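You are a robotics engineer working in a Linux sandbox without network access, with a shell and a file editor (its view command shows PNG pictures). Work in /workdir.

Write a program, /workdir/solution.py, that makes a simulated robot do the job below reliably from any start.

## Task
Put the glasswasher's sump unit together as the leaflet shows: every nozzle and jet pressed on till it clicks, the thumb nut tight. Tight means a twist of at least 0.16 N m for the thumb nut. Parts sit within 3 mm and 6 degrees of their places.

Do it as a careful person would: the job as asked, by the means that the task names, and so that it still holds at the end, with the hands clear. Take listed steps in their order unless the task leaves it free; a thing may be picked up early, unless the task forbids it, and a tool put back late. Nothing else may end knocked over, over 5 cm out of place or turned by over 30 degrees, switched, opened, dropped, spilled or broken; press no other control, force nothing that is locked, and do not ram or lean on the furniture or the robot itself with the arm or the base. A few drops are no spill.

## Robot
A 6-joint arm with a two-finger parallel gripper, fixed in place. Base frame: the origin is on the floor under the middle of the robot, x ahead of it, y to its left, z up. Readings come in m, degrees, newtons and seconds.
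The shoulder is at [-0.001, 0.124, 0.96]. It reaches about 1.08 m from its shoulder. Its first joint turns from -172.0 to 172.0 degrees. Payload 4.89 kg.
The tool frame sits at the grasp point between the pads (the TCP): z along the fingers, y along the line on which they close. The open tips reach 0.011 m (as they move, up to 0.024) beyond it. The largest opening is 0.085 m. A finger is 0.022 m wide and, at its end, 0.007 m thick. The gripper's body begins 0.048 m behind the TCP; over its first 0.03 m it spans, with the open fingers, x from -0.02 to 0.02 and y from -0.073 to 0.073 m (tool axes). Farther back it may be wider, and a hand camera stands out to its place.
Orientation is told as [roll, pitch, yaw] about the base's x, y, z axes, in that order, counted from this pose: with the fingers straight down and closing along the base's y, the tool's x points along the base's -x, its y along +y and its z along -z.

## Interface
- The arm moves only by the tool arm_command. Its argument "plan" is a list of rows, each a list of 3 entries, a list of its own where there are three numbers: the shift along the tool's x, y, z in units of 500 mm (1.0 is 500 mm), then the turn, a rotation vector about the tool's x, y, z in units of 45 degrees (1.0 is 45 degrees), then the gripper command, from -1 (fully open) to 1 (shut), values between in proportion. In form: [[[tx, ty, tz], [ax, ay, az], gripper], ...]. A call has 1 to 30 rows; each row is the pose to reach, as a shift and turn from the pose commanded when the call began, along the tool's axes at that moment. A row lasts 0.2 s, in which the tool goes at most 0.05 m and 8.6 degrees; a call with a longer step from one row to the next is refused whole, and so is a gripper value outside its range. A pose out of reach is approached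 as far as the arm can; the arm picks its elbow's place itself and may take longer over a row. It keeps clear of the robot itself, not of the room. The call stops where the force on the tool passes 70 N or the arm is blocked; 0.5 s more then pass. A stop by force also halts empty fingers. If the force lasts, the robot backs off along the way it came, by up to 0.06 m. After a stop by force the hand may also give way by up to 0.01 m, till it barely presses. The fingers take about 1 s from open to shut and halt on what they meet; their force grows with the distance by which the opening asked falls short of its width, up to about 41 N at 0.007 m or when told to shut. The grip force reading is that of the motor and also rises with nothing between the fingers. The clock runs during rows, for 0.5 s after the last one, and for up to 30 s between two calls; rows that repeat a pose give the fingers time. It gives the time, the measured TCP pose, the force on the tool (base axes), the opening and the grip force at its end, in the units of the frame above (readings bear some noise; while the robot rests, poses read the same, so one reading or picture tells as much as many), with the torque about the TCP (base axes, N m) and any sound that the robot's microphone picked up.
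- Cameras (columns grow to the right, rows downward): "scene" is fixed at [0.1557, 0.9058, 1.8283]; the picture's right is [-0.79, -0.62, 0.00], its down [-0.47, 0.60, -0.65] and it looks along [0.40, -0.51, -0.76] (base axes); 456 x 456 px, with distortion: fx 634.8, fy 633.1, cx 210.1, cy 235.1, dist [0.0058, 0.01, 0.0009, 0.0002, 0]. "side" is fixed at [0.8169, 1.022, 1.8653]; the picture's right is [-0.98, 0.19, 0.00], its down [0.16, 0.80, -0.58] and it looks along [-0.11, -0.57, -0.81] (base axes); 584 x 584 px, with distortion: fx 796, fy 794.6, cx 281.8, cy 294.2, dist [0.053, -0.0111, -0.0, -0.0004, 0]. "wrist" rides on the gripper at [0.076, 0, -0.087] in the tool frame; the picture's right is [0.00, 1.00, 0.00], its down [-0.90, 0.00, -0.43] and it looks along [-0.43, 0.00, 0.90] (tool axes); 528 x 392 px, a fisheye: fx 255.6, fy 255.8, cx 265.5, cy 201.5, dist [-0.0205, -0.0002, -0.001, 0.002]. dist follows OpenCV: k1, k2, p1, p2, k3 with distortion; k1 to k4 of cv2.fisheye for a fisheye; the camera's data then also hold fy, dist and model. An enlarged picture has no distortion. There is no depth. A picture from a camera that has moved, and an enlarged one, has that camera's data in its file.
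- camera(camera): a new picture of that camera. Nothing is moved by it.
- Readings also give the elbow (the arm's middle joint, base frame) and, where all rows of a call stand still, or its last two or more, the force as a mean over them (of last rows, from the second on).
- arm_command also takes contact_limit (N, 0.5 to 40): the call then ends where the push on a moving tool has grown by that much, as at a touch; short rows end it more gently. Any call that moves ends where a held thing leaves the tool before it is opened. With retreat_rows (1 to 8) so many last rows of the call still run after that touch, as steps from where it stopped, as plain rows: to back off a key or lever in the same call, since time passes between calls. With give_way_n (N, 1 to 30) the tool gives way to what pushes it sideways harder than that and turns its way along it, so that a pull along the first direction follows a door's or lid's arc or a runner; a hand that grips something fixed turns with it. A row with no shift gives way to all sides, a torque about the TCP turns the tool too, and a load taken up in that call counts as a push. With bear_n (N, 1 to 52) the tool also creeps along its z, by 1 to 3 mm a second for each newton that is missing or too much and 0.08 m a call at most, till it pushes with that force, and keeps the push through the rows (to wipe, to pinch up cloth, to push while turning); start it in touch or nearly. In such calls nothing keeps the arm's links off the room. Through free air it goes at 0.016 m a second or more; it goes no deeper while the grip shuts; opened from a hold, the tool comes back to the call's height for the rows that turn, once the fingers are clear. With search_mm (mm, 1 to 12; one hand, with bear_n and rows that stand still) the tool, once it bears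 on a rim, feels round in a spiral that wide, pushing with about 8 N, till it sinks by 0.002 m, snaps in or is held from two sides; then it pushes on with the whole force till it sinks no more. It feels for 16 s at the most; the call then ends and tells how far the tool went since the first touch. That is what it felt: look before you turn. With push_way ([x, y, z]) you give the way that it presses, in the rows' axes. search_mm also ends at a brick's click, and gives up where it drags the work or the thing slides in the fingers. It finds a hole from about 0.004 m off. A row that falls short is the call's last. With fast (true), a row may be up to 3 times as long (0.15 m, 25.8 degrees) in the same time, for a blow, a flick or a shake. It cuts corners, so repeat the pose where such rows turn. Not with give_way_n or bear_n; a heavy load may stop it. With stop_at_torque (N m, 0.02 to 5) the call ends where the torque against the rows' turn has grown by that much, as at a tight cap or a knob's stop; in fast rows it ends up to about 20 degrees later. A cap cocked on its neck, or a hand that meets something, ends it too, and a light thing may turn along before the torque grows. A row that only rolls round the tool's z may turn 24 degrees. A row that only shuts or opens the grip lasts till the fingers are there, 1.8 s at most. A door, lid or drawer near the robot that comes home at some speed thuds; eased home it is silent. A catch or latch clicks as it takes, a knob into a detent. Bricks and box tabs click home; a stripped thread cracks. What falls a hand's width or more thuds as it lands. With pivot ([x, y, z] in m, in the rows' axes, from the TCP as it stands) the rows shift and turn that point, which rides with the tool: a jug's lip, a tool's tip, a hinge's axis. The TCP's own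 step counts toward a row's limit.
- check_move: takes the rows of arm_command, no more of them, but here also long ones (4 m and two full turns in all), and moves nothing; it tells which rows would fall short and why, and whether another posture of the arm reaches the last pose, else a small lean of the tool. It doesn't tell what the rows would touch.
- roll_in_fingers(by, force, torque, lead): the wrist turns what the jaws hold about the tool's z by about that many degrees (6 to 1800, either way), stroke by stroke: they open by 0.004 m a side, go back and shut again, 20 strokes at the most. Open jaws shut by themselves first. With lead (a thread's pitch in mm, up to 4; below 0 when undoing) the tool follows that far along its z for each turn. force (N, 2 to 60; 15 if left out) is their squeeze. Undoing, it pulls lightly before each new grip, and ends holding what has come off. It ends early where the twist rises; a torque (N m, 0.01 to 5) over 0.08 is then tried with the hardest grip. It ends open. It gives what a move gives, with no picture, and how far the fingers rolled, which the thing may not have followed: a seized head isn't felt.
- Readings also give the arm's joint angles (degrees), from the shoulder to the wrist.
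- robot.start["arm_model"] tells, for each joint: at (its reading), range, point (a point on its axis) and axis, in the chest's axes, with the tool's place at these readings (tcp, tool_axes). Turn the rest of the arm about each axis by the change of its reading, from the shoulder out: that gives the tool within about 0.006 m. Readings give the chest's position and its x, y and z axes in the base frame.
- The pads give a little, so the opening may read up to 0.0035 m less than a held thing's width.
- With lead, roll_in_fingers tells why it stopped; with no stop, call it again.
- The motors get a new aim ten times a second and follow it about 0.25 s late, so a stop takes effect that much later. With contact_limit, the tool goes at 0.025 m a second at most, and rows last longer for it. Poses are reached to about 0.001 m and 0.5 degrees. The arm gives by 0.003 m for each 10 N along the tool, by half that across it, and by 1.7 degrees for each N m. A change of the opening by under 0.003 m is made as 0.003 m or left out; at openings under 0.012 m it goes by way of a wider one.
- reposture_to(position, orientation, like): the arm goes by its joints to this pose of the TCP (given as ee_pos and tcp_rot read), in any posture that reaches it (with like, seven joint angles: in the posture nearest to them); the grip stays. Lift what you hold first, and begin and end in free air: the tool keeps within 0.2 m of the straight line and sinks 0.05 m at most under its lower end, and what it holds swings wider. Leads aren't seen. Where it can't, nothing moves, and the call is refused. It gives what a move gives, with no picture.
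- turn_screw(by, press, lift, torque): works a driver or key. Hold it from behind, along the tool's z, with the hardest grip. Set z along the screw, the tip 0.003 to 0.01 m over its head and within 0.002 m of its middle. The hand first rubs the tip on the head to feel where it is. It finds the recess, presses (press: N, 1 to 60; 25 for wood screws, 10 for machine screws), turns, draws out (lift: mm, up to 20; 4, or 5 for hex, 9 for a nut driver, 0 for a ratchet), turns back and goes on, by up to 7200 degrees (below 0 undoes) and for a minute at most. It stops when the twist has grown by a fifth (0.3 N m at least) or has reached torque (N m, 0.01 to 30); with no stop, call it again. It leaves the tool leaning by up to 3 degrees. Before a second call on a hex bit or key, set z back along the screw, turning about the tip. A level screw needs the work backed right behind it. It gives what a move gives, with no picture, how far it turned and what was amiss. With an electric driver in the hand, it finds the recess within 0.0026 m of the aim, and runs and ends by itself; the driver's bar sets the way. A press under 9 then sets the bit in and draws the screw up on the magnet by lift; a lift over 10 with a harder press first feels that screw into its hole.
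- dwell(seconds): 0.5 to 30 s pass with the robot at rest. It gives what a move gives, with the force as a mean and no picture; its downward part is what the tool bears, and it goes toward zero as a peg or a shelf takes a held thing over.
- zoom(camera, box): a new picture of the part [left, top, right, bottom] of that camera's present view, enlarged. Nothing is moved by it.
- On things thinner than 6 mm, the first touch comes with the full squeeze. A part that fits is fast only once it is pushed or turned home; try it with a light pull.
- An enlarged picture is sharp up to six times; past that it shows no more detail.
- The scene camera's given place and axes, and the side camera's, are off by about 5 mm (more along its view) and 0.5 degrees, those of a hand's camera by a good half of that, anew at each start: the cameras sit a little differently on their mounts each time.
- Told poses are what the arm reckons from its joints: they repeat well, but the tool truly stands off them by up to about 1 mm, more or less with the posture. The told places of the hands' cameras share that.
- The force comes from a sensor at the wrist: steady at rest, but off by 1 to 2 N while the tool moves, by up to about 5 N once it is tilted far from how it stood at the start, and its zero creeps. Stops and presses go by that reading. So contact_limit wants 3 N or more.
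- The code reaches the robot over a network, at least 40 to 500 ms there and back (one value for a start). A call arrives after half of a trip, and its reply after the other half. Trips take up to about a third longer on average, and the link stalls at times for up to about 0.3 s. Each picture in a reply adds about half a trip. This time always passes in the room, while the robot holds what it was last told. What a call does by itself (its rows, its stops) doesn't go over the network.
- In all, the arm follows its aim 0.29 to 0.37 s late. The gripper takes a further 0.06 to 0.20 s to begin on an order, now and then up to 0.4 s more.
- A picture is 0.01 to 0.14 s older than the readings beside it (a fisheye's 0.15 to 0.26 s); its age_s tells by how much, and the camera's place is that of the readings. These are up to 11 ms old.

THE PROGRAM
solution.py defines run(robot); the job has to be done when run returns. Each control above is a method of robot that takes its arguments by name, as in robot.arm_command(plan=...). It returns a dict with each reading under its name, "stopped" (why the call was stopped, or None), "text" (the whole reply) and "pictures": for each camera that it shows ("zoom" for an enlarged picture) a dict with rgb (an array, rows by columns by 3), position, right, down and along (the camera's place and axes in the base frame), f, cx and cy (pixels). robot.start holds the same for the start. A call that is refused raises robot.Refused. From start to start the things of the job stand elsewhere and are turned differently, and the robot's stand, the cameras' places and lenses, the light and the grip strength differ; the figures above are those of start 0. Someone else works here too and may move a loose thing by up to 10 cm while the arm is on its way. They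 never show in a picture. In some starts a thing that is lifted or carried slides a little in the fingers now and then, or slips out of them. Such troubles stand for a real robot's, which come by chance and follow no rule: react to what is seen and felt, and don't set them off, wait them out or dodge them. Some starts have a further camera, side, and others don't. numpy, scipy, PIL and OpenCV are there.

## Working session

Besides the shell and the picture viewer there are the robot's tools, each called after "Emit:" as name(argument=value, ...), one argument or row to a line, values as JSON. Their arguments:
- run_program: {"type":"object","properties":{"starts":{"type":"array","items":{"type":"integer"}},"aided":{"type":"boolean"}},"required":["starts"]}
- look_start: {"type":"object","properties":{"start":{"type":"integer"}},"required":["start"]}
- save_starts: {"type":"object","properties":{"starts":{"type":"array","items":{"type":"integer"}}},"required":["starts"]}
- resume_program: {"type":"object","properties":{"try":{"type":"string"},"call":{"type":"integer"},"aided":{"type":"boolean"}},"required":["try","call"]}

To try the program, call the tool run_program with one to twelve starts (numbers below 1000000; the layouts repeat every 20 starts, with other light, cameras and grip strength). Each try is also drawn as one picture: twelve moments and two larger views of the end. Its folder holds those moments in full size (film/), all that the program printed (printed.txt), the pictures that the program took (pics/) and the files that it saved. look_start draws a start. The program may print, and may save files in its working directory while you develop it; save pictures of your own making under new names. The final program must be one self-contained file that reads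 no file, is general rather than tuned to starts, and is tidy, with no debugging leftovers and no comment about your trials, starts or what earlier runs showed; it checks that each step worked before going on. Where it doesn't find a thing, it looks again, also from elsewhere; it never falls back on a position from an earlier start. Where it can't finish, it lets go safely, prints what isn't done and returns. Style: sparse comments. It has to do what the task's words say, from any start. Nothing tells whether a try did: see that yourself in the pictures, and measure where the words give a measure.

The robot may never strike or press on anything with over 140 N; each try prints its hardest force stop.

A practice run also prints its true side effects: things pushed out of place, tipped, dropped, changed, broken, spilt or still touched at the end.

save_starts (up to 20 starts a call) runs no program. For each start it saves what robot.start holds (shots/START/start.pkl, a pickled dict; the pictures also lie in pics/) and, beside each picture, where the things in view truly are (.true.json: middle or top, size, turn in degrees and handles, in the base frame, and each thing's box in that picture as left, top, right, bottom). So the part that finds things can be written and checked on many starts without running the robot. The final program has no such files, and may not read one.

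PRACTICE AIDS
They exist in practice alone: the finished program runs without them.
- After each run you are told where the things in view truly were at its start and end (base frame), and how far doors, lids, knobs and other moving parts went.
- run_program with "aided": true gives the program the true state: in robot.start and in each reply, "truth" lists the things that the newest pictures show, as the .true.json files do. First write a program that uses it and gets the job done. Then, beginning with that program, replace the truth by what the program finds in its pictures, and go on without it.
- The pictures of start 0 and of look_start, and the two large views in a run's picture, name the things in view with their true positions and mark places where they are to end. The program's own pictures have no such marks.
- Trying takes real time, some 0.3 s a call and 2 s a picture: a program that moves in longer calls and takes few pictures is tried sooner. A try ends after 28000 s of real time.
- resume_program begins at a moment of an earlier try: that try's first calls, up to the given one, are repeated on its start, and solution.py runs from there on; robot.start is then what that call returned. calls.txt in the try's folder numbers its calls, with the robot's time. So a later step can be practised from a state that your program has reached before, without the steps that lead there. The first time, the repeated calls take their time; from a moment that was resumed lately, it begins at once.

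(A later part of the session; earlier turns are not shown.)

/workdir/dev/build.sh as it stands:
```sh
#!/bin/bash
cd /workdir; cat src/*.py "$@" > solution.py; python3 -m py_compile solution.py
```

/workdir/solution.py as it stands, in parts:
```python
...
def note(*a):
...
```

```bash
cd /workdir && cat src/a_base.py src/b_shapes.py src/c_view.py
```

```text
"""Assembles the glasswasher's sump unit in the order of its leaflet."""
from contextlib import suppress
from copy import copy
from dataclasses import dataclass
from functools import cached_property
from itertools import combinations, product

import cv2
import numpy as np
from scipy import ndimage
from scipy.optimize import least_squares
from scipy.spatial.transform import Rotation

MM = 1e-3
UP = np.array([0.0, 0.0, 1.0])


class Failed(Exception):
    """A step that can't be finished."""


class Retry(Exception):
    """A step that has to begin again with a new look."""


class Upset(Retry):
    """Things may have been knocked about."""


class Slipped(Upset):
    """The held part is gone."""


def unit(v):
    return v / np.maximum(np.linalg.norm(v, axis=-1, keepdims=True), 1e-12)


def turn(vector):
    return Rotation.from_rotvec(vector).as_matrix()


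def level(yaw):
    return turn(UP * np.radians(yaw))


def heading(v):
    return np.degrees(np.arctan2(v[1], v[0]))


def wrap(angle, period=360):
    return (angle + period / 2) % period - period / 2


def off_line(point, origin, way):
    return float(np.linalg.norm(np.cross(point - origin, unit(way))))


def apart(a, b):
    return float(np.hypot(a[0] - b[0], a[1] - b[1]))


def angle(a, b):
    return float(np.degrees(np.arccos(np.clip(unit(a) @ unit(b), -1, 1))))


def tilt(axes):
    return angle(axes[:, 2], UP)


def hand_axes(yaw, lean=0.0):
    """Fingers down, camera behind them as seen along yaw; lean tips the wrist to the camera's side."""
    return level(yaw) @ turn([0, -np.radians(lean), 0]) @ np.diag([-1.0, 1.0, -1.0])


class Lathe:
    """A solid of revolution: its outline as (radius, height) in mm, about an upright axis at (x, y)."""

    def __init__(self, profile, x=0.0, y=0.0, lowest=0.0):
        self.profile = np.array(profile, float) * MM
        self.origin = np.array([x, y, 0.0]) * MM
        self.lowest = lowest * MM
        cells = np.round(self.profile * 1e4).astype(np.int32)
        body = np.zeros(cells.max(0)[::-1] + 3, np.uint8)
        cv2.fillPoly(body, [cells + [0, 1]], 1)
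        self.body = cv2.erode(body, np.ones((3, 3)))

    def moved(self, offset):
        other = copy(self)
        other.origin = self.origin + offset
        return other

    def edges(self, eye):
        """Points and tangents of the rims and flanks that are visible from eye."""
        eye = eye - self.origin
        points, tangents = [], []
        for r, z in self.profile:
            if r > 0:
                a = np.linspace(0, 2 * np.pi, int(np.clip(r / MM * 6, 24, 56)), endpoint=False)
                points.append(np.c_[r * np.cos(a), r * np.sin(a), z + 0 * a])
                tangents.append(np.c_[-np.sin(a), np.cos(a), 0 * a])
        for (r0, z0), (r1, z1) in zip(self.profile, self.profile[1:]):
            if z0 - z1 > 3.5 * MM:
                cosine = (r0 + (r1 - r0) * (eye[2] - z0) / (z1 - z0)) / max(np.hypot(*eye[:2]), 1e-9)
                for side in (-1, 1) if abs(cosine) < 0.8 else ():
                    a = np.arctan2(eye[1], eye[0]) + side * np.arccos(cosine)
                    ends = np.outer([r0, r1], [np.cos(a), np.sin(a), 0]) + np.outer([z0, z1], UP)
                    line = np.linspace(*ends, int((z0 - z1) / MM) + 2)[1:-1]
                    points.append(line)
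                    tangents.append(np.tile(unit(ends[1] - ends[0]), (len(line), 1)))
        points, tangents = np.vstack(points), np.vstack(tangents)
        way = points[:, None] + unit(eye - points)[:, None] * np.geomspace(0.5 * MM, 0.1, 48)[:, None]
        rows = np.clip(way[..., 2] * 1e4 + 1.5, 0, self.body.shape[0] - 1).astype(int)
        columns = np.clip(np.hypot(way[..., 0], way[..., 1]) * 1e4 + 0.5, 0, self.body.shape[1] - 1).astype(int)
        visible = ~self.body[rows, columns].any(1) & (points[:, 2] >= self.lowest)
        return points[visible] + self.origin, tangents[visible]


class Bar:
    """An arm's bar, a box along x, by its length, width and height in mm."""

    def __init__(self, *size):
        self.length, self.width, self.height = np.array(size) * MM

    def edges(self, eye):
        """Points and tangents of the long edges that are visible from eye, without the stretch at the hub."""
        middle = UP * self.height / 2
        corners = np.array([(0, y * self.width, z * self.height) for y in (-0.5, 0.5) for z in (-0.5, 0.5)])
        corners = corners[((eye - middle - corners) * corners > 0).any(1)] + middle
        along = np.outer([-1, 1], np.linspace(0.026, self.length / 2 - 0.006, 24)).reshape(-1, 1) * [1, 0, 0]
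        points = (corners[:, None] + along).reshape(-1, 3)
        return points, np.tile([1.0, 0, 0], (len(points), 1))


def sleeve(radius, height, lowest=0.0):
    return Lathe([(8.5, 1.2), (8.5, height - 1.25), (9.75, height), (radius - 0.65, height),
                  (radius, height - 0.65), (radius, 0.65)], lowest=lowest)


def drum(x, radius, bottom, top):
    return Lathe([(0, top), (radius, top), (radius, bottom), (0, bottom)], x, lowest=bottom + 0.5)


def peg(x, radius, hole, top):
    return Lathe([(0, top), (hole, top), (radius, top - 1.25), (radius, top - 8), (0, top - 8)], x, lowest=top - 2)


def socket(hole, bore, seat):
    return Lathe([(0, 22), (hole, 22), (bore, 22), (bore, 33.7), (bore + 2, 35.8), (bore + 4.1, 35.6),
                  (bore + 4.5, 18), (0, 18)], *seat[:2] / MM, lowest=20)


PLATE_HALF = (0.105, 0.14)
PLATE_TOP, SOCKET_FLOOR, SOCKET_RIM, SHOULDER, SHAFT_END, SPINDLE_TOP = 0.022, 0.022, 0.036, 0.076, 0.146, 0.158
FILTER_SEAT, PIPE_SEAT = np.array([-0.05, 0.085, 0.0]), np.array([-0.05, -0.085, 0.0])
FILTER_SOCKET, PIPE_SOCKET = [socket(20.3, 25.6, FILTER_SEAT)], [socket(11.4, 16.6, PIPE_SEAT)]
SPINDLE = [Lathe([(0, 157.6), (3.6, 157.6), (5, 155.8), (5, 146), (6.5, 146), (8, 144.4), (8, 76), (0, 76)],
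                 lowest=122)]
PLATE = FILTER_SOCKET + PIPE_SOCKET + SPINDLE
POSTS = ((FILTER_SEAT, FILTER_SOCKET), (PIPE_SEAT, PIPE_SOCKET), (np.zeros(3), SPINDLE))
WASH_PEGS, RINSE_PEGS = (-115, -60, 60, 115), (-108, -55, 55, 108)
TRAY_FLOOR, TRAY_RIM = 0.006, 0.015
RAILS_HALF, RAIL_HEIGHT = (0.019, 0.01), 0.008
LEAFLET_HALF, LEAFLET_SLOPE = (0.15, 0.21), 52


@dataclass(frozen=True, eq=False)
class Kind:
    """A kind of part. Its colour shows on face, a ring given by two radii and a height in mm.
    The fingers take it where it is width wide, with their tips hold_at above its foot."""
    name: str
    count: int
    colour: str
    face: tuple
    radius: float
    height: float
    width: float
    hold_at: float
    shape: list
    pegs: tuple = ()
    bar: Bar = None

    def span(self):
        """The radius of the ball that holds the part."""
        return self.bar.length / 2 if self.pegs else np.hypot(self.radius, self.height / 2)

    def fallen(self, slant):
        """An arm's shape as it shows when it lies on its side or on its pegs."""
        radius, height, deck = self.radius / MM, self.height / MM, self.bar.height / MM
        if slant > 145:
            return [Lathe([(8.5, 0), (8.5, height), (radius, height), (radius, 0)]), self.bar]
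        pegs = [drum(x, self.shape[1].profile[:, 0].max() / MM, deck, deck + 8) for x in self.pegs]
        return [drum(0, radius, 0, height), *pegs, self.bar]


PIPE = Kind("overflow pipe", 1, "pitch", (0, 12.5, 50), 0.016, 0.05, 0.032, 0.022,
            [Lathe([(12.5, 0), (12.5, 48.8), (14.8, 50), (16, 47.8), (16, 2)], lowest=1)])
FILTER = Kind("fine filter", 1, "blue", (21.7, 25, 36), 0.025, 0.036, 0.05, 0.018,
              [Lathe([(0, 12), (21.7, 0.9), (21.7, 34.6), (22.9, 36), (24.95, 35.3), (25, 1.5), (0, 0)], lowest=1)])
STRAINER = Kind("scrap strainer", 1, "dotted", (6, 25, 26), 0.025, 0.04, 0.012, 0.028,
                [Lathe([(0, 40), (4.8, 40), (6, 38.8), (6, 26), (25, 26), (25, 24), (21, 24), (21, 1.5), (0, 0)])])
RING = Kind("bearing ring", 2, "white", (9, 16, 5), 0.016, 0.005, 0.032, -0.003, [sleeve(16, 5)])
WASH_ARM = Kind("wash arm", 1, "grey", (9, 20.4, 24.4), 0.0205, 0.0244, 0.041, 0.01,
                [sleeve(20.45, 24.4, 18)] + [peg(x, 5, 3.1, 26.1) for x in WASH_PEGS], WASH_PEGS, Bar(270, 28, 18))
NOZZLE = Kind("wash nozzle", 4, "yellow", (2.9, 9.3, 15), 0.01, 0.016, 0.0195, 0.002,
              [Lathe([(0, 16.2), (2.9, 16.2), (7, 16), (9.65, 12), (9.65, 0), (5.5, 0), (0, 0)])])
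BUSH = Kind("spacer bush", 1, "brass", (9, 13, 16), 0.013, 0.016, 0.026, 0.003, [sleeve(12.95, 16)])
RINSE_ARM = Kind("rinse arm", 1, "white", (9, 15.5, 20), 0.0155, 0.02, 0.031, 0.004,
                 [sleeve(15.5, 20, 14)] + [peg(x, 3.5, 1.6, 22.1) for x in RINSE_PEGS], RINSE_PEGS, Bar(250, 16, 14))
NUT = Kind("thumb nut", 1, "black", (0, 16.4, 19), 0.017, 0.02, 0.033, 0.004,
           [Lathe([(0, 20), (14, 20), (16.6, 16.9), (16.6, 0), (5.5, 0), (0, 0)])])
JET = Kind("rinse jet", 4, "red", (1.4, 7, 15), 0.0075, 0.016, 0.0145, 0.002,
           [Lathe([(0, 16.2), (1.4, 16.2), (4.5, 16), (7.2, 12), (7.2, 0), (4, 0), (0, 0)])])
KINDS = (PIPE, FILTER, STRAINER, RING, WASH_ARM, NOZZLE, BUSH, RINSE_ARM, NUT, JET)
EITHER_WAY_UP = (PIPE, RING, BUSH)


@dataclass(frozen=True, eq=False)
class Seat:
    """Where a part goes, in the axes of its carrier (None for the plate).
    The guide is the socket, spindle or peg that takes it, and begins mouth above the seat.
    Till it is pressed or screwed home, the part stands proud of the seat.
    An arm tips on the spindle by sag degrees when one of its pegs is pushed."""
    kind: Kind
    carrier: Kind
    offset: np.ndarray
    mouth: float
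    guide: list
    proud: float = 0.0
    yaw: float = 0.0
    sag: float = 0.0


def on_spindle(kind, height, **more):
    return Seat(kind, None, UP * height, SPINDLE_TOP - height, SPINDLE, **more)


def on_pegs(kind, arm, height, sag):
    return [Seat(kind, arm, np.array([arm.pegs[k] * MM, 0, height]), 0.008, [arm.shape[k + 1]], proud=0.008,
                 sag=sag * np.sign(arm.pegs[k])) for k in (1, 2, 0, 3)]


LEAFLET = [Seat(PIPE, None, PIPE_SEAT + UP * SOCKET_FLOOR, 0.014, PIPE_SOCKET),
           Seat(FILTER, None, FILTER_SEAT + UP * SOCKET_FLOOR, 0.014, FILTER_SOCKET),
           Seat(STRAINER, FILTER, UP * 0.012, 0.024, FILTER.shape),
           on_spindle(RING, SHOULDER),
           on_spindle(WASH_ARM, 0.081, yaw=90),
           *on_pegs(NOZZLE, WASH_ARM, 0.018, 4.5),
           on_spindle(BUSH, 0.105),
           on_spindle(RINSE_ARM, 0.121),
           on_spindle(RING, 0.141),
           on_spindle(NUT, SHAFT_END, proud=0.008),
           *on_pegs(JET, RINSE_ARM, 0.014, 4.2)]
THREAD_PITCH, NUT_TORQUE = 0.0015, 0.28
SEATING_PRESS, HARDEST_PRESS = 20, 52


@dataclass(eq=False)
class Pose:
    """The middle of a thing's foot, its axes as columns, and the share of its edges that a picture bore out."""
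    at: np.ndarray
    axes: np.ndarray
    quality: float = 0.0

    def point(self, offset):
        return self.at + np.asarray(offset) @ self.axes.T

    def shifted(self, offset):
        return Pose(self.point(offset), self.axes, self.quality)

    def raised(self, by):
        return Pose(self.at + UP * by, self.axes, self.quality)

    def at_height(self, z):
        return self.raised(z - self.at[2])

    def turned(self, pivot, rotation, shift=0.0):
        return Pose(pivot + rotation @ (self.at - pivot) + shift, rotation @ self.axes, self.quality)

    def towards(self, other, share):
        rotation = Rotation.from_matrix(other.axes @ self.axes.T).as_rotvec()
        return self.turned(self.at, turn(rotation * share), (other.at - self.at) * share)

    def swung(self, pivot, yaw):
        return self.turned(pivot, level(yaw))

    def __matmul__(self, other):
        return Pose(self.point(other.at), self.axes @ other.axes, other.quality)

    def inverse(self):
        return Pose(-self.at @ self.axes, self.axes.T)
class View:
    """A picture with its camera; mount corrects the told place and axes of the hand camera."""

    def __init__(self, picture, mount=np.zeros(6)):
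        self.picture = picture
        self.rgb = np.ascontiguousarray(picture["rgb"])
        self.smooth = cv2.GaussianBlur(self.rgb.astype(np.float32), (0, 0), 1.0)
        self.focal = np.array([picture["f"], picture.get("fy", picture["f"])])
        self.middle = np.array([picture["cx"], picture["cy"]])
        self.told = Rotation.from_matrix([picture[k] for k in ("right", "down", "along")]).as_matrix()
        self.remount(mount)

    @cached_property
    def edges(self):
        field = edge_field(self.smooth)
        return cv2.GaussianBlur(field, (0, 0), 0.8) - 0.7 * cv2.GaussianBlur(field, (0, 0), 5)

    def remount(self, mount):
        self.axes = turn(mount[3:]) @ self.told
        self.eye = np.asarray(self.picture["position"]) + mount[:3] @ self.told

    def project(self, points):
        v = (points - self.eye) @ self.axes.T
        k = self.picture.get("dist")
        if self.picture.get("model") == "fisheye":
            t = np.arctan2(np.linalg.norm(v[..., :2], axis=-1), v[..., 2])[..., None]
            xy = unit(v[..., :2]) * t * np.polyval([*k[::-1], 1], t * t)
        else:
            xy = v[..., :2] / np.maximum(v[..., 2:], 1e-3)
            if k is not None:
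                xy = xy * np.polyval([k[1], k[0], 1], np.minimum((xy * xy).sum(-1, keepdims=True), 1))
        return self.middle + self.focal * xy

    def ray(self, pixel):
        return np.append((pixel - self.middle) / self.focal, 1) @ self.axes

    def at_height(self, ray, z):
        return self.eye + ray * (z - self.eye[2]) / ray[2]

    def shows(self, pixels, margin=2):
        return ((pixels >= margin) & (pixels < np.array(self.rgb.shape[1::-1]) - 1 - margin)).all(-1)

    def colours(self, points):
        return sample(self.smooth, self.project(points))


def sample(image, pixels):
    where = np.asarray(pixels, np.float32)
    values = cv2.remap(image, where if where.ndim == 3 else where[None], None, cv2.INTER_LINEAR,
                       borderMode=cv2.BORDER_REPLICATE)
    return values if where.ndim == 3 else values[0]


def grid(centre, axes, half_x, half_y, step):
    x, y = np.meshgrid(np.arange(-half_x, half_x, step), np.arange(-half_y, half_y, step), indexing="ij")
    return centre + x[..., None] * axes[:, 0] + y[..., None] * axes[:, 1]


def hsv(rgb):
    """Hue in degrees, saturation from 0 to 1, and brightness."""
    rgb = np.asarray(rgb, np.float32)
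    return np.moveaxis(cv2.cvtColor(rgb.reshape(-1, 1, 3), cv2.COLOR_RGB2HSV).reshape(rgb.shape), -1, 0)


def is_green(rgb):
    hue, saturation, value = hsv(rgb)
    return (hue > 95) & (hue < 175) & (saturation > 0.2) & (value > 25)
```

```bash
cd /workdir && cat > dev/final.py <<'EOF'
import ast, glob, re, collections
parts = []
for f in sorted(glob.glob('/workdir/src/*.py')):
    s = open(f).read(); L = s.splitlines(); drop = set()
    for n in ast.walk(ast.parse(s)):
        if isinstance(n, ast.Expr) and isinstance(n.value, ast.Call) and getattr(n.value.func, 'id', '') == 'note':
            drop |= set(range(n.lineno - 1, n.end_lineno))
    parts.append('\n'.join(l.rstrip() for i, l in enumerate(L) if i not in drop).strip('\n'))
src = '\n\n\n'.join(parts) + '\n'
assert 'note(' not in src
tree = ast.parse(src)
open('/workdir/solution.py', 'w').write(src)
# unused names
loads = collections.Counter(); 
for n in ast.walk(tree):
    if isinstance(n, ast.Name) and isinstance(n.ctx, ast.Load): loads[n.id] += 1
    if isinstance(n, ast.Attribute) and isinstance(n.ctx, ast.Load): loads[n.attr] += 1
for n in ast.walk(tree):
    if isinstance(n, (ast.FunctionDef, ast.ClassDef)) and not loads[n.name] and not n.name.startswith('__'): print('unused def', n.name)
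    if isinstance(n, ast.Attribute) and isinstance(n.ctx, ast.Store) and not loads[n.attr]: print('unused attr', n.attr)
    if isinstance(n, ast.alias) and not loads[n.asname or n.name]: print('unused import', n.name)
    if isinstance(n, ast.FunctionDef):
        ld = {m.id for m in ast.walk(n) if isinstance(m, ast.Name) and isinstance(m.ctx, ast.Load)}
        st = {m.id for m in ast.walk(n) if isinstance(m, ast.Name) and isinstance(m.ctx, ast.Store)} | {a.arg for a in n.args.args}
        for v in st - ld - {'_', 'self'}: print('unused local', n.name, v)
import builtins
top = {m.id for n in tree.body if isinstance(n, ast.Assign) for m in ast.walk(n) if isinstance(m, ast.Name) and isinstance(m.ctx, ast.Store)}
for v in top:
    if not loads[v]: print('unused const', v)
defined = top | {n.name for n in tree.body if hasattr(n, 'name')} | {n.asname or n.name for n in ast.walk(tree) if isinstance(n, ast.alias)} | set(dir(builtins))
for n in tree.body:
    for f in ([n] if isinstance(n, ast.FunctionDef) else [m for m in getattr(n, 'body', []) if isinstance(m, ast.FunctionDef)]):
        st = {m.id for m in ast.walk(f) if isinstance(m, ast.Name) and isinstance(m.ctx, ast.Store)} | {m.arg for m in ast.walk(f) if isinstance(m, ast.arg)} | {m.name for m in ast.walk(f) if isinstance(m, (ast.FunctionDef, ast.ExceptHandler))}
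        for m in ast.walk(f):
            if isinstance(m, ast.Name) and m.id not in st | defined: print('undefined', f.name, m.id)
print(len(src.splitlines()), 'lines; longest', max(map(len, src.splitlines())))
EOF
python3 dev/final.py; sed -n '200,203p' runs/060_start108/calls.txt | cut -c1-300; grep -c snap runs/060_start108/calls.txt; grep roll_in runs/060_start108/calls.txt | cut -c1-400; cat dev/fin.py; cat src/d_fit.py src/e_room.py
```

```text
unused def run
1904 lines; longest 125
200 334.3 s arm_command
201 335.6 s arm_command
202 336.9 s arm_command
203 338.3 s arm_command
0
334 619.8 s roll_in_fingers
335 685.4 s roll_in_fingers
336 721.7 s roll_in_fingers
from lib import *
ims=[];lab=[]
for d in sorted(sum((glob.glob(f'/workdir/runs/{a}*') for a in sys.argv[1:]),[])):
    fs=sorted(glob.glob(d+'/pics/*.png'),key=lambda f:int(f.split('/')[-1].split('_')[0]))
    ims.append(cv2.imread(fs[-1])[::-1,::-1,::-1].copy()); lab.append(d.split('start')[1])
sheet(ims,'/workdir/dev/a.png',5 if len(ims)>6 else 3,260,lab)
def outline(view, shape, pose, margin=2):
    """The shape's visible edges: their points in the room, their pixels and their normals in the picture."""
    parts = [lathe.edges((view.eye - pose.at) @ pose.axes) for lathe in shape]
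    points = pose.point(np.vstack([p for p, _ in parts]))
    pixels = view.project(points)
    along = unit(view.project(points + 1e-5 * np.vstack([t for _, t in parts]) @ pose.axes.T) - pixels)
    shown = view.shows(pixels, margin)
    return points[shown], pixels[shown], np.c_[along[:, 1], -along[:, 0]][shown]


def edge_field(image):
    """The direction of the edge at each pixel, as a doubled angle, weighted from 0 to 1 by its contrast."""
    image = np.log(image + 15)
    gx, gy = (cv2.Sobel(image, cv2.CV_32F, *order) / 8 for order in ((1, 0), (0, 1)))
    field = np.dstack([(gx * gx - gy * gy).sum(2), 2 * (gx * gy).sum(2)])
    size = np.sqrt(np.linalg.norm(field, axis=2, keepdims=True)) + 1e-6
    return field / (size * (size + 0.04))


def matches(view, shape, pose, search):
    """How well the outline matches the picture for each shift, in pixels, up to about search."""
    points, pixels, normals = outline(view, shape, pose)
    if len(points) < 20:
        return np.zeros((1, 1), np.float32), pose.at
    middle = points.mean(0)
    span = int(np.clip(search * view.focal[0] / ((middle - view.eye) @ view.axes[2]), 2, 160))
    field = np.pad(view.edges, ((span, span + 1), (span, span + 1), (0, 0)))
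    score = np.zeros((2 * span + 1, 2 * span + 1), np.float32)
    for (u, v), (nx, ny) in zip(np.round(pixels).astype(int), normals):
        score += field[v:v + 2 * span + 1, u:u + 2 * span + 1] @ np.float32([nx * nx - ny * ny, 2 * nx * ny])
    return score / len(points), middle


def agreement(view, shape, pose):
    """A stricter measure of a fit's quality, which heeds the directions of the edges."""
    return 2 * matches(view, shape, pose, 0)[0].max()


def slide(view, shape, pose, search):
    """The pose at the same height, within search, whose outline best matches the picture."""
    score, middle = matches(view, shape, pose, search)
    shift = np.array(np.unravel_index(score.argmax(), score.shape))[::-1] - len(score) // 2
    at = pose.at + view.at_height(view.ray(view.project(middle) + shift), middle[2]) - middle
    return Pose(at, pose.axes, score.max())


def nearest_edges(view, pixels, normals, reach):
    """How far along each normal the picture has an edge, and how clear it is, from 0 to 1."""
    steps = np.arange(-reach - 1, reach + 1.1, 0.5)
    line = pixels[:, None] + steps[:, None] * normals[:, None]
    sideways = (normals[:, ::-1] * [1, -1])[:, None]
    profile = np.mean([sample(view.smooth, line + s * sideways) for s in (-1.5, 0, 1.5)], 0)
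    slope = np.linalg.norm(profile[:, 2:] - profile[:, :-2], axis=2)
    before, here, after, steps = slope[:, :-2], slope[:, 1:-1], slope[:, 2:], steps[2:-2]
    peaks = here * (here >= before) * (here > after)
    nearest = np.arange(len(pixels)), np.argmax(np.sqrt(peaks) * np.exp(-0.5 * (steps / reach) ** 2), 1)
    fine = (before - after)[nearest] / np.minimum((before - 2 * here + after)[nearest], -1e-6)
    return steps[nearest[1]] + 0.25 * np.clip(fine, -1, 1), np.clip((peaks[nearest] - 1.5) / 3, 0, 1)


def fit(view, shape, pose, search=0.006, rise=0.0, sway=0.0, spin=0.0):
    """Refines a pose on a picture's edges; rise (m), sway and spin (degrees) say how unsure the rest of it is."""
    if search:
        pose = slide(view, shape, pose, search)
    doubt = np.maximum([0.01, 0.01, rise, *np.radians([sway, sway, spin])], 1e-7)
    moved = np.zeros(6)
    for reach in (5, 4, 3, 2, 2, 2):
        points, pixels, normals = outline(view, shape, pose, reach + 2)
        if len(points) < 20:
            return Pose(pose.at, pose.axes)
        offsets, clear = nearest_edges(view, pixels, normals, reach)
        pivot = pose.point(UP * ((points.mean(0) - pose.at) @ pose.axes[:, 2]))
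        nudges = [*np.eye(3), *(np.cross(axis, points - pivot) for axis in np.eye(3))]
        slopes = np.stack([((view.project(points + 1e-6 * n) - pixels) * normals).sum(1) for n in nudges], 1) * 1e6
        step = np.zeros(6)
        for _ in range(5):
            weights = 0.2 * clear / (1 + ((offsets - slopes @ step) / (0.3 * reach)) ** 2) ** 2
            step = np.linalg.solve(slopes.T * weights @ slopes + np.diag(doubt ** -2),
                                   slopes.T * weights @ offsets - moved / doubt ** 2)
        moved += step
        pose = pose.turned(pivot, turn(step[3:]), step[:3])
        pose.quality = np.mean(clear * (np.abs(offsets - slopes @ step) < 1.2))
    return pose


def best(poses):
    return max(poses, key=lambda pose: pose.quality)


def good_fits(view, shape, guesses, search, **doubts):
    """Fits from the most promising of several guesses."""
    rough = sorted((slide(view, shape, guess, search) for guess in guesses), key=lambda pose: -pose.quality)
    return [fit(view, shape, pose, 0, **doubts) for pose in rough[:10]]


def best_fit(view, shape, guesses, search, **doubts):
    return best(good_fits(view, shape, guesses, search, **doubts))


def fit_bar(view, shape, pose, rise):
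    """Fits an arm that may be tipped, turned, and up to rise higher or lower: first its hub, then its pegs."""
    tops = [lathe.origin + UP * lathe.profile[:, 1].max() for lathe in shape]
    pitch, yaw = np.radians(np.mgrid[-16:16:0.7, -12:12:0.3].reshape(2, -1))
    turns = turn(np.c_[0 * yaw, pitch, yaw] @ pose.axes.T)
    found = []
    for _ in range(2):
        pose = best_fit(view, shape[:1], [pose.raised(z) for z in np.linspace(-rise, rise, 7)], 0.012 + rise / 2, sway=4)
        hub = pose.point(tops[0])
        shifts = np.arange(-rise, rise, 0.0007)[:, None] * (hub - view.eye) / (hub - view.eye)[2]
        score = 0
        for lathe, top in zip(shape[1:], pose.point(tops[1:])):
            peg_score, _ = matches(view, [lathe], pose, 0.04)
            pixels = view.project(hub + shifts[:, None] + turns @ (top - hub)) - view.project(top)
            score = score + sample(peg_score, pixels + len(peg_score) // 2)
        for k in np.argsort(-score.max(1))[:4]:
            found.append(fit(view, shape, pose.turned(hub, turns[score[k].argmax()], shifts[k]), 0, 0.003, 2, 2))
        pose = best(found)
    return pose


def dark_discs(view):
    """The middle and the radius, in pixels, of each dark round patch."""
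    grey = view.smooth.max(2)
    dark = (grey < 0.38 * cv2.morphologyEx(grey, cv2.MORPH_CLOSE, np.ones((121, 121)))).astype(np.uint8)
    dark = cv2.morphologyEx(dark, cv2.MORPH_OPEN, cv2.getStructuringElement(cv2.MORPH_ELLIPSE, (11, 11)))
    for contour in cv2.findContours(dark, cv2.RETR_EXTERNAL, cv2.CHAIN_APPROX_NONE)[0]:
        middle, radius = cv2.minEnclosingCircle(contour)
        if cv2.contourArea(contour) > 0.65 * np.pi * radius ** 2:
            yield np.array(middle), radius


def find_plate(view):
    """The plate, from the two drain holes whose distance gives its height."""
    plates = []
    discs = list(dark_discs(view))
    for large, large_radius in discs:
        for small, small_radius in discs:
            if 1.3 < large_radius / small_radius < 2.4 and 6 < apart(large, small) / large_radius < 11:
                a, b = (view.at_height(view.ray(pixel), view.eye[2] - 1) - view.eye for pixel in (large, small))
                axes = level(heading(a - b) - 90)
                hole = view.eye + a * apart(FILTER_SEAT, PIPE_SEAT) / apart(a, b)
                pose = fit(view, PLATE, Pose(hole - axes @ FILTER_SEAT - UP * SOCKET_FLOOR, axes), 0, 0.01, 0, 2)
                plates += [pose] * bool(pose.quality > 0.4)
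    return best(plates) if plates else None


def solve_mount(views, plate):
    """The hand camera's error of place and axes, the plate, and the misfit, from views of the spindle."""
    mount, tip = np.zeros(6), plate.point(UP * SHAFT_END)
    for search in (0.01, 0.002):
        sights = []
        for view in views:
            view.remount(mount)
            seen = fit(view, SPINDLE, Pose(tip - UP * SHAFT_END, plate.axes), search, rise=search / 5)
            if seen.quality > 0.35:
                sights.append((view, view.project(seen.point(UP * SHAFT_END))))
        if len(sights) < len(views) - 2:
            return mount, plate, np.inf

        def misfit(x):
            errors = [x[:3] / 0.003, x[3:6] / 0.006]
            for view, pixel in sights:
                view.remount(x[:6])
                errors.append(np.cross(unit(view.ray(pixel)), x[6:] - view.eye) / (0.15 * MM))
            return np.concatenate(errors)

        result = least_squares(misfit, np.r_[mount, tip], loss="soft_l1", f_scale=2, x_scale=MM)
        mount, tip = result.x[:6], result.x[6:]
    return mount, Pose(tip - UP * SHAFT_END, plate.axes), 0.15 * MM * np.sqrt(np.mean(result.fun[6:] ** 2))


def find_workplace(views):
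    """Roughly where the middle between the two green trays is; x points away from the robot."""
    masks = [cv2.morphologyEx(is_green(v.smooth).astype(np.float32), cv2.MORPH_OPEN, np.ones((3, 3))) for v in views]
    most, places, green = 0, None, None
    for z in np.arange(0.5, 0.95, 0.005):
        points = grid(np.array([0.55, 0, z]), np.eye(3), 0.65, 1.1, 0.01)
        pixels = [view.project(points) for view in views]
        votes = sum((sample(m, p) > 0.5) & v.shows(p) for v, m, p in zip(views, masks, pixels))
        agreement = (votes > 1).sum() / ((votes > 0).sum() + 100)
        if agreement > most:
            most, places, green = agreement, points, votes > 0
    if most < 0.15:
        return None
    labels, count = ndimage.label(ndimage.binary_closing(green))
    trays = sorted((places[labels == k + 1] for k in range(count)), key=len)[-2:]
    if len(trays) < 2 or len(trays[0]) < 200:
        return None
    a, b = (tray.mean(0) for tray in trays)
    middle = (a + b) / 2
    return Pose(middle, level(heading(middle) + wrap(heading(a - b) + 90 - heading(middle), 180)))




@dataclass(eq=False)
class Block:
    """An obstacle: a prism on a rounded rectangle, or only a wall of that thickness along its outline."""
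    pose: Pose
    half: tuple
    height: float
    rounding: float = 0.0
    wall: float = 0.0

    def outside(self, points):
        beyond = np.abs((points - self.pose.at) @ self.pose.axes[:, :2]) - self.half + self.rounding
        return np.linalg.norm(np.maximum(beyond, 0), axis=-1) + np.minimum(beyond.max(-1), 0) - self.rounding

    def distance(self, points):
        aside = self.outside(points)
        if self.wall:
            aside = np.abs(aside + self.wall / 2) - self.wall / 2
        above = (points - self.pose.at) @ self.pose.axes[:, 2] - self.height
        return np.hypot(np.maximum(aside, 0), np.maximum(above, 0)) + np.minimum(np.maximum(aside, above), 0)


def blend(views, points, feature):
    """The mean of a feature of the colours at those points, over the views that show them."""
    pixels = [view.project(points) for view in views]
    shown = [view.shows(p, 12) for view, p in zip(views, pixels)]
    total = sum(feature(sample(view.smooth, p)) * mask for view, p, mask in zip(views, pixels, shown))
    return total / np.maximum(sum(shown), 1)


def find_trays(views, place):
    points = grid(place.point(UP * 0.008), place.axes, 0.3, 0.6, 0.002)
    green = ndimage.binary_opening(blend(views, points, is_green) > 0.5)
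    labels, count = ndimage.label(ndimage.binary_closing(green, iterations=2))
    trays = []
    for patch in (points[labels == k + 1] for k in range(count)):
        if len(patch) > 5000:
            middle, size, yaw = cv2.minAreaRect(np.float32(patch[:, :2]))
            pose = Pose(np.array([*middle, place.at[2]]), level(yaw))
            trays.append(Block(pose, np.divide(size, 2) - 0.0015, TRAY_RIM, 0.017, 0.004))
    return trays


def find_walls(views, place):
    """Walls beside the trays, known by the long dark seam where they meet the table."""
    def seam(colours):
        value = ndimage.uniform_filter1d(np.log(colours.max(2) + 10), 9, axis=0)
        depth = np.minimum(np.roll(value, 5, 1), np.roll(value, -5, 1)) - value
        return np.clip(depth / 0.2, 0, 1) * (np.roll(hsv(colours)[1], 8, 1) < 0.3)

    walls = []
    for side in (-1, 1):
        axes = place.axes * [side, side, 1]
        points = grid(place.point([0, side * 0.57, 0]), axes, 0.19, 0.15, 0.002)
        marks = blend(views, points, seam)
        lines = []
        for yaw in np.arange(-8, 8, 0.25):
            out = (points - place.at) @ (level(yaw) @ axes[:, 1])
            votes, bins = np.histogram(out, np.arange(0.46, 0.7, 0.002), weights=marks / len(marks))
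            lines.append((votes.max(), bins[votes.argmax()], yaw))
        votes, out, yaw = max(lines)
        if votes > 0.5:
            walls.append(Block(Pose(place.at, level(yaw) @ axes, votes).shifted([0, out + 1, 0]), (3, 1), 3))
    return walls


def find_leaflet(views, place):
    """The leaflet, a bright sheet that leans back behind the plate, with all that is under it."""
    edge = np.linspace(-1, 1, 24)[:, None] * [0, LEAFLET_HALF[1], 0]
    flank = np.linspace(0.01, 0.15, 8)[:, None] * [1, 0, 0]
    border = np.vstack([edge, edge[0] + flank, edge[-1] + flank])
    inward = np.repeat([[1, 0, 0], [0, 1, 0], [0, -1, 0]], [24, 8, 8], 0)
    feet = grid(place.point([0.27, -0.02, 0]), place.axes, 0.11, 0.13, 0.005).reshape(-1, 1, 3)
    greys = [np.log(cv2.GaussianBlur(view.smooth.min(2), (0, 0), 2) + 10) for view in views]
    sheet = Pose(place.at, place.axes, -np.inf)
    for yaw in np.arange(-16, 17, 2):
        axes = level(yaw) @ place.axes @ turn([0, -np.radians(LEAFLET_SLOPE), 0])
        total, count = 0, 0
        for view, grey in zip(views, greys):
            inner, outer = (view.project(feet + (border + k * inward) @ axes.T) for k in (0.005, -0.008))
            shown = view.shows(inner) & view.shows(outer)
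            total += np.clip((sample(grey, inner) - sample(grey, outer)) / 0.25, -1, 1) * shown
            count += shown
        score = (total / np.maximum(count, 1)).mean(1)
        if score.max() > sheet.quality:
            sheet = Pose(feet[score.argmax(), 0], axes, score.max())
    return [Block(sheet.shifted([LEAFLET_HALF[0], 0, 0]), LEAFLET_HALF, 0.005)] if sheet.quality > 0.4 else []


class Room:
    """What stands on and around the table."""

    def __init__(self, views, place, plate, trays):
        self.table, self.plate, self.trays = plate.at[2], plate, trays
        self.brink = Block(place.shifted([-1.27, 0, 0]), (1, 3), 3)
        self.fences = find_walls(views, place) + find_leaflet(views, place)

    def slab(self):
        return Block(self.plate, PLATE_HALF, PLATE_TOP, 0.015)

    def posts(self):
        sockets = [(FILTER_SEAT, 0.03, SOCKET_RIM), (PIPE_SEAT, 0.021, SOCKET_RIM)]
        spindle = [(np.zeros(3), r, top) for r, top in ((0.018, SHOULDER), (0.008, SHAFT_END), (0.005, SPINDLE_TOP))]
        return [Block(self.plate.shifted(at), (r, r), top, r) for at, r, top in sockets + spindle]

    def floor(self, at):
        if self.slab().outside(at) < 0:
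            return self.table + PLATE_TOP
        return self.table + TRAY_FLOOR * any(tray.outside(at) < 0 for tray in self.trays)

    def landing(self, view, ray, height):
        """The spot on the plate, a tray or the table over which the ray passes at that height."""
        for floor in self.table + np.array([PLATE_TOP, TRAY_FLOOR, 0]):
            at = view.at_height(ray, floor + height) - UP * height
            if self.floor(at) >= floor:
                return at

    def is_open(self, at):
        taken = [self.plate.point(seat) for seat in (FILTER_SEAT, PIPE_SEAT, np.zeros(3))]
        within = all(bound.distance(at) > 0 for bound in [self.brink, *self.fences])
        return within and all(apart(at, place) > 0.028 for place in taken)
```

```bash
cd /workdir && dev/build.sh dev/x_debug.py
```

```text
(no output)
```

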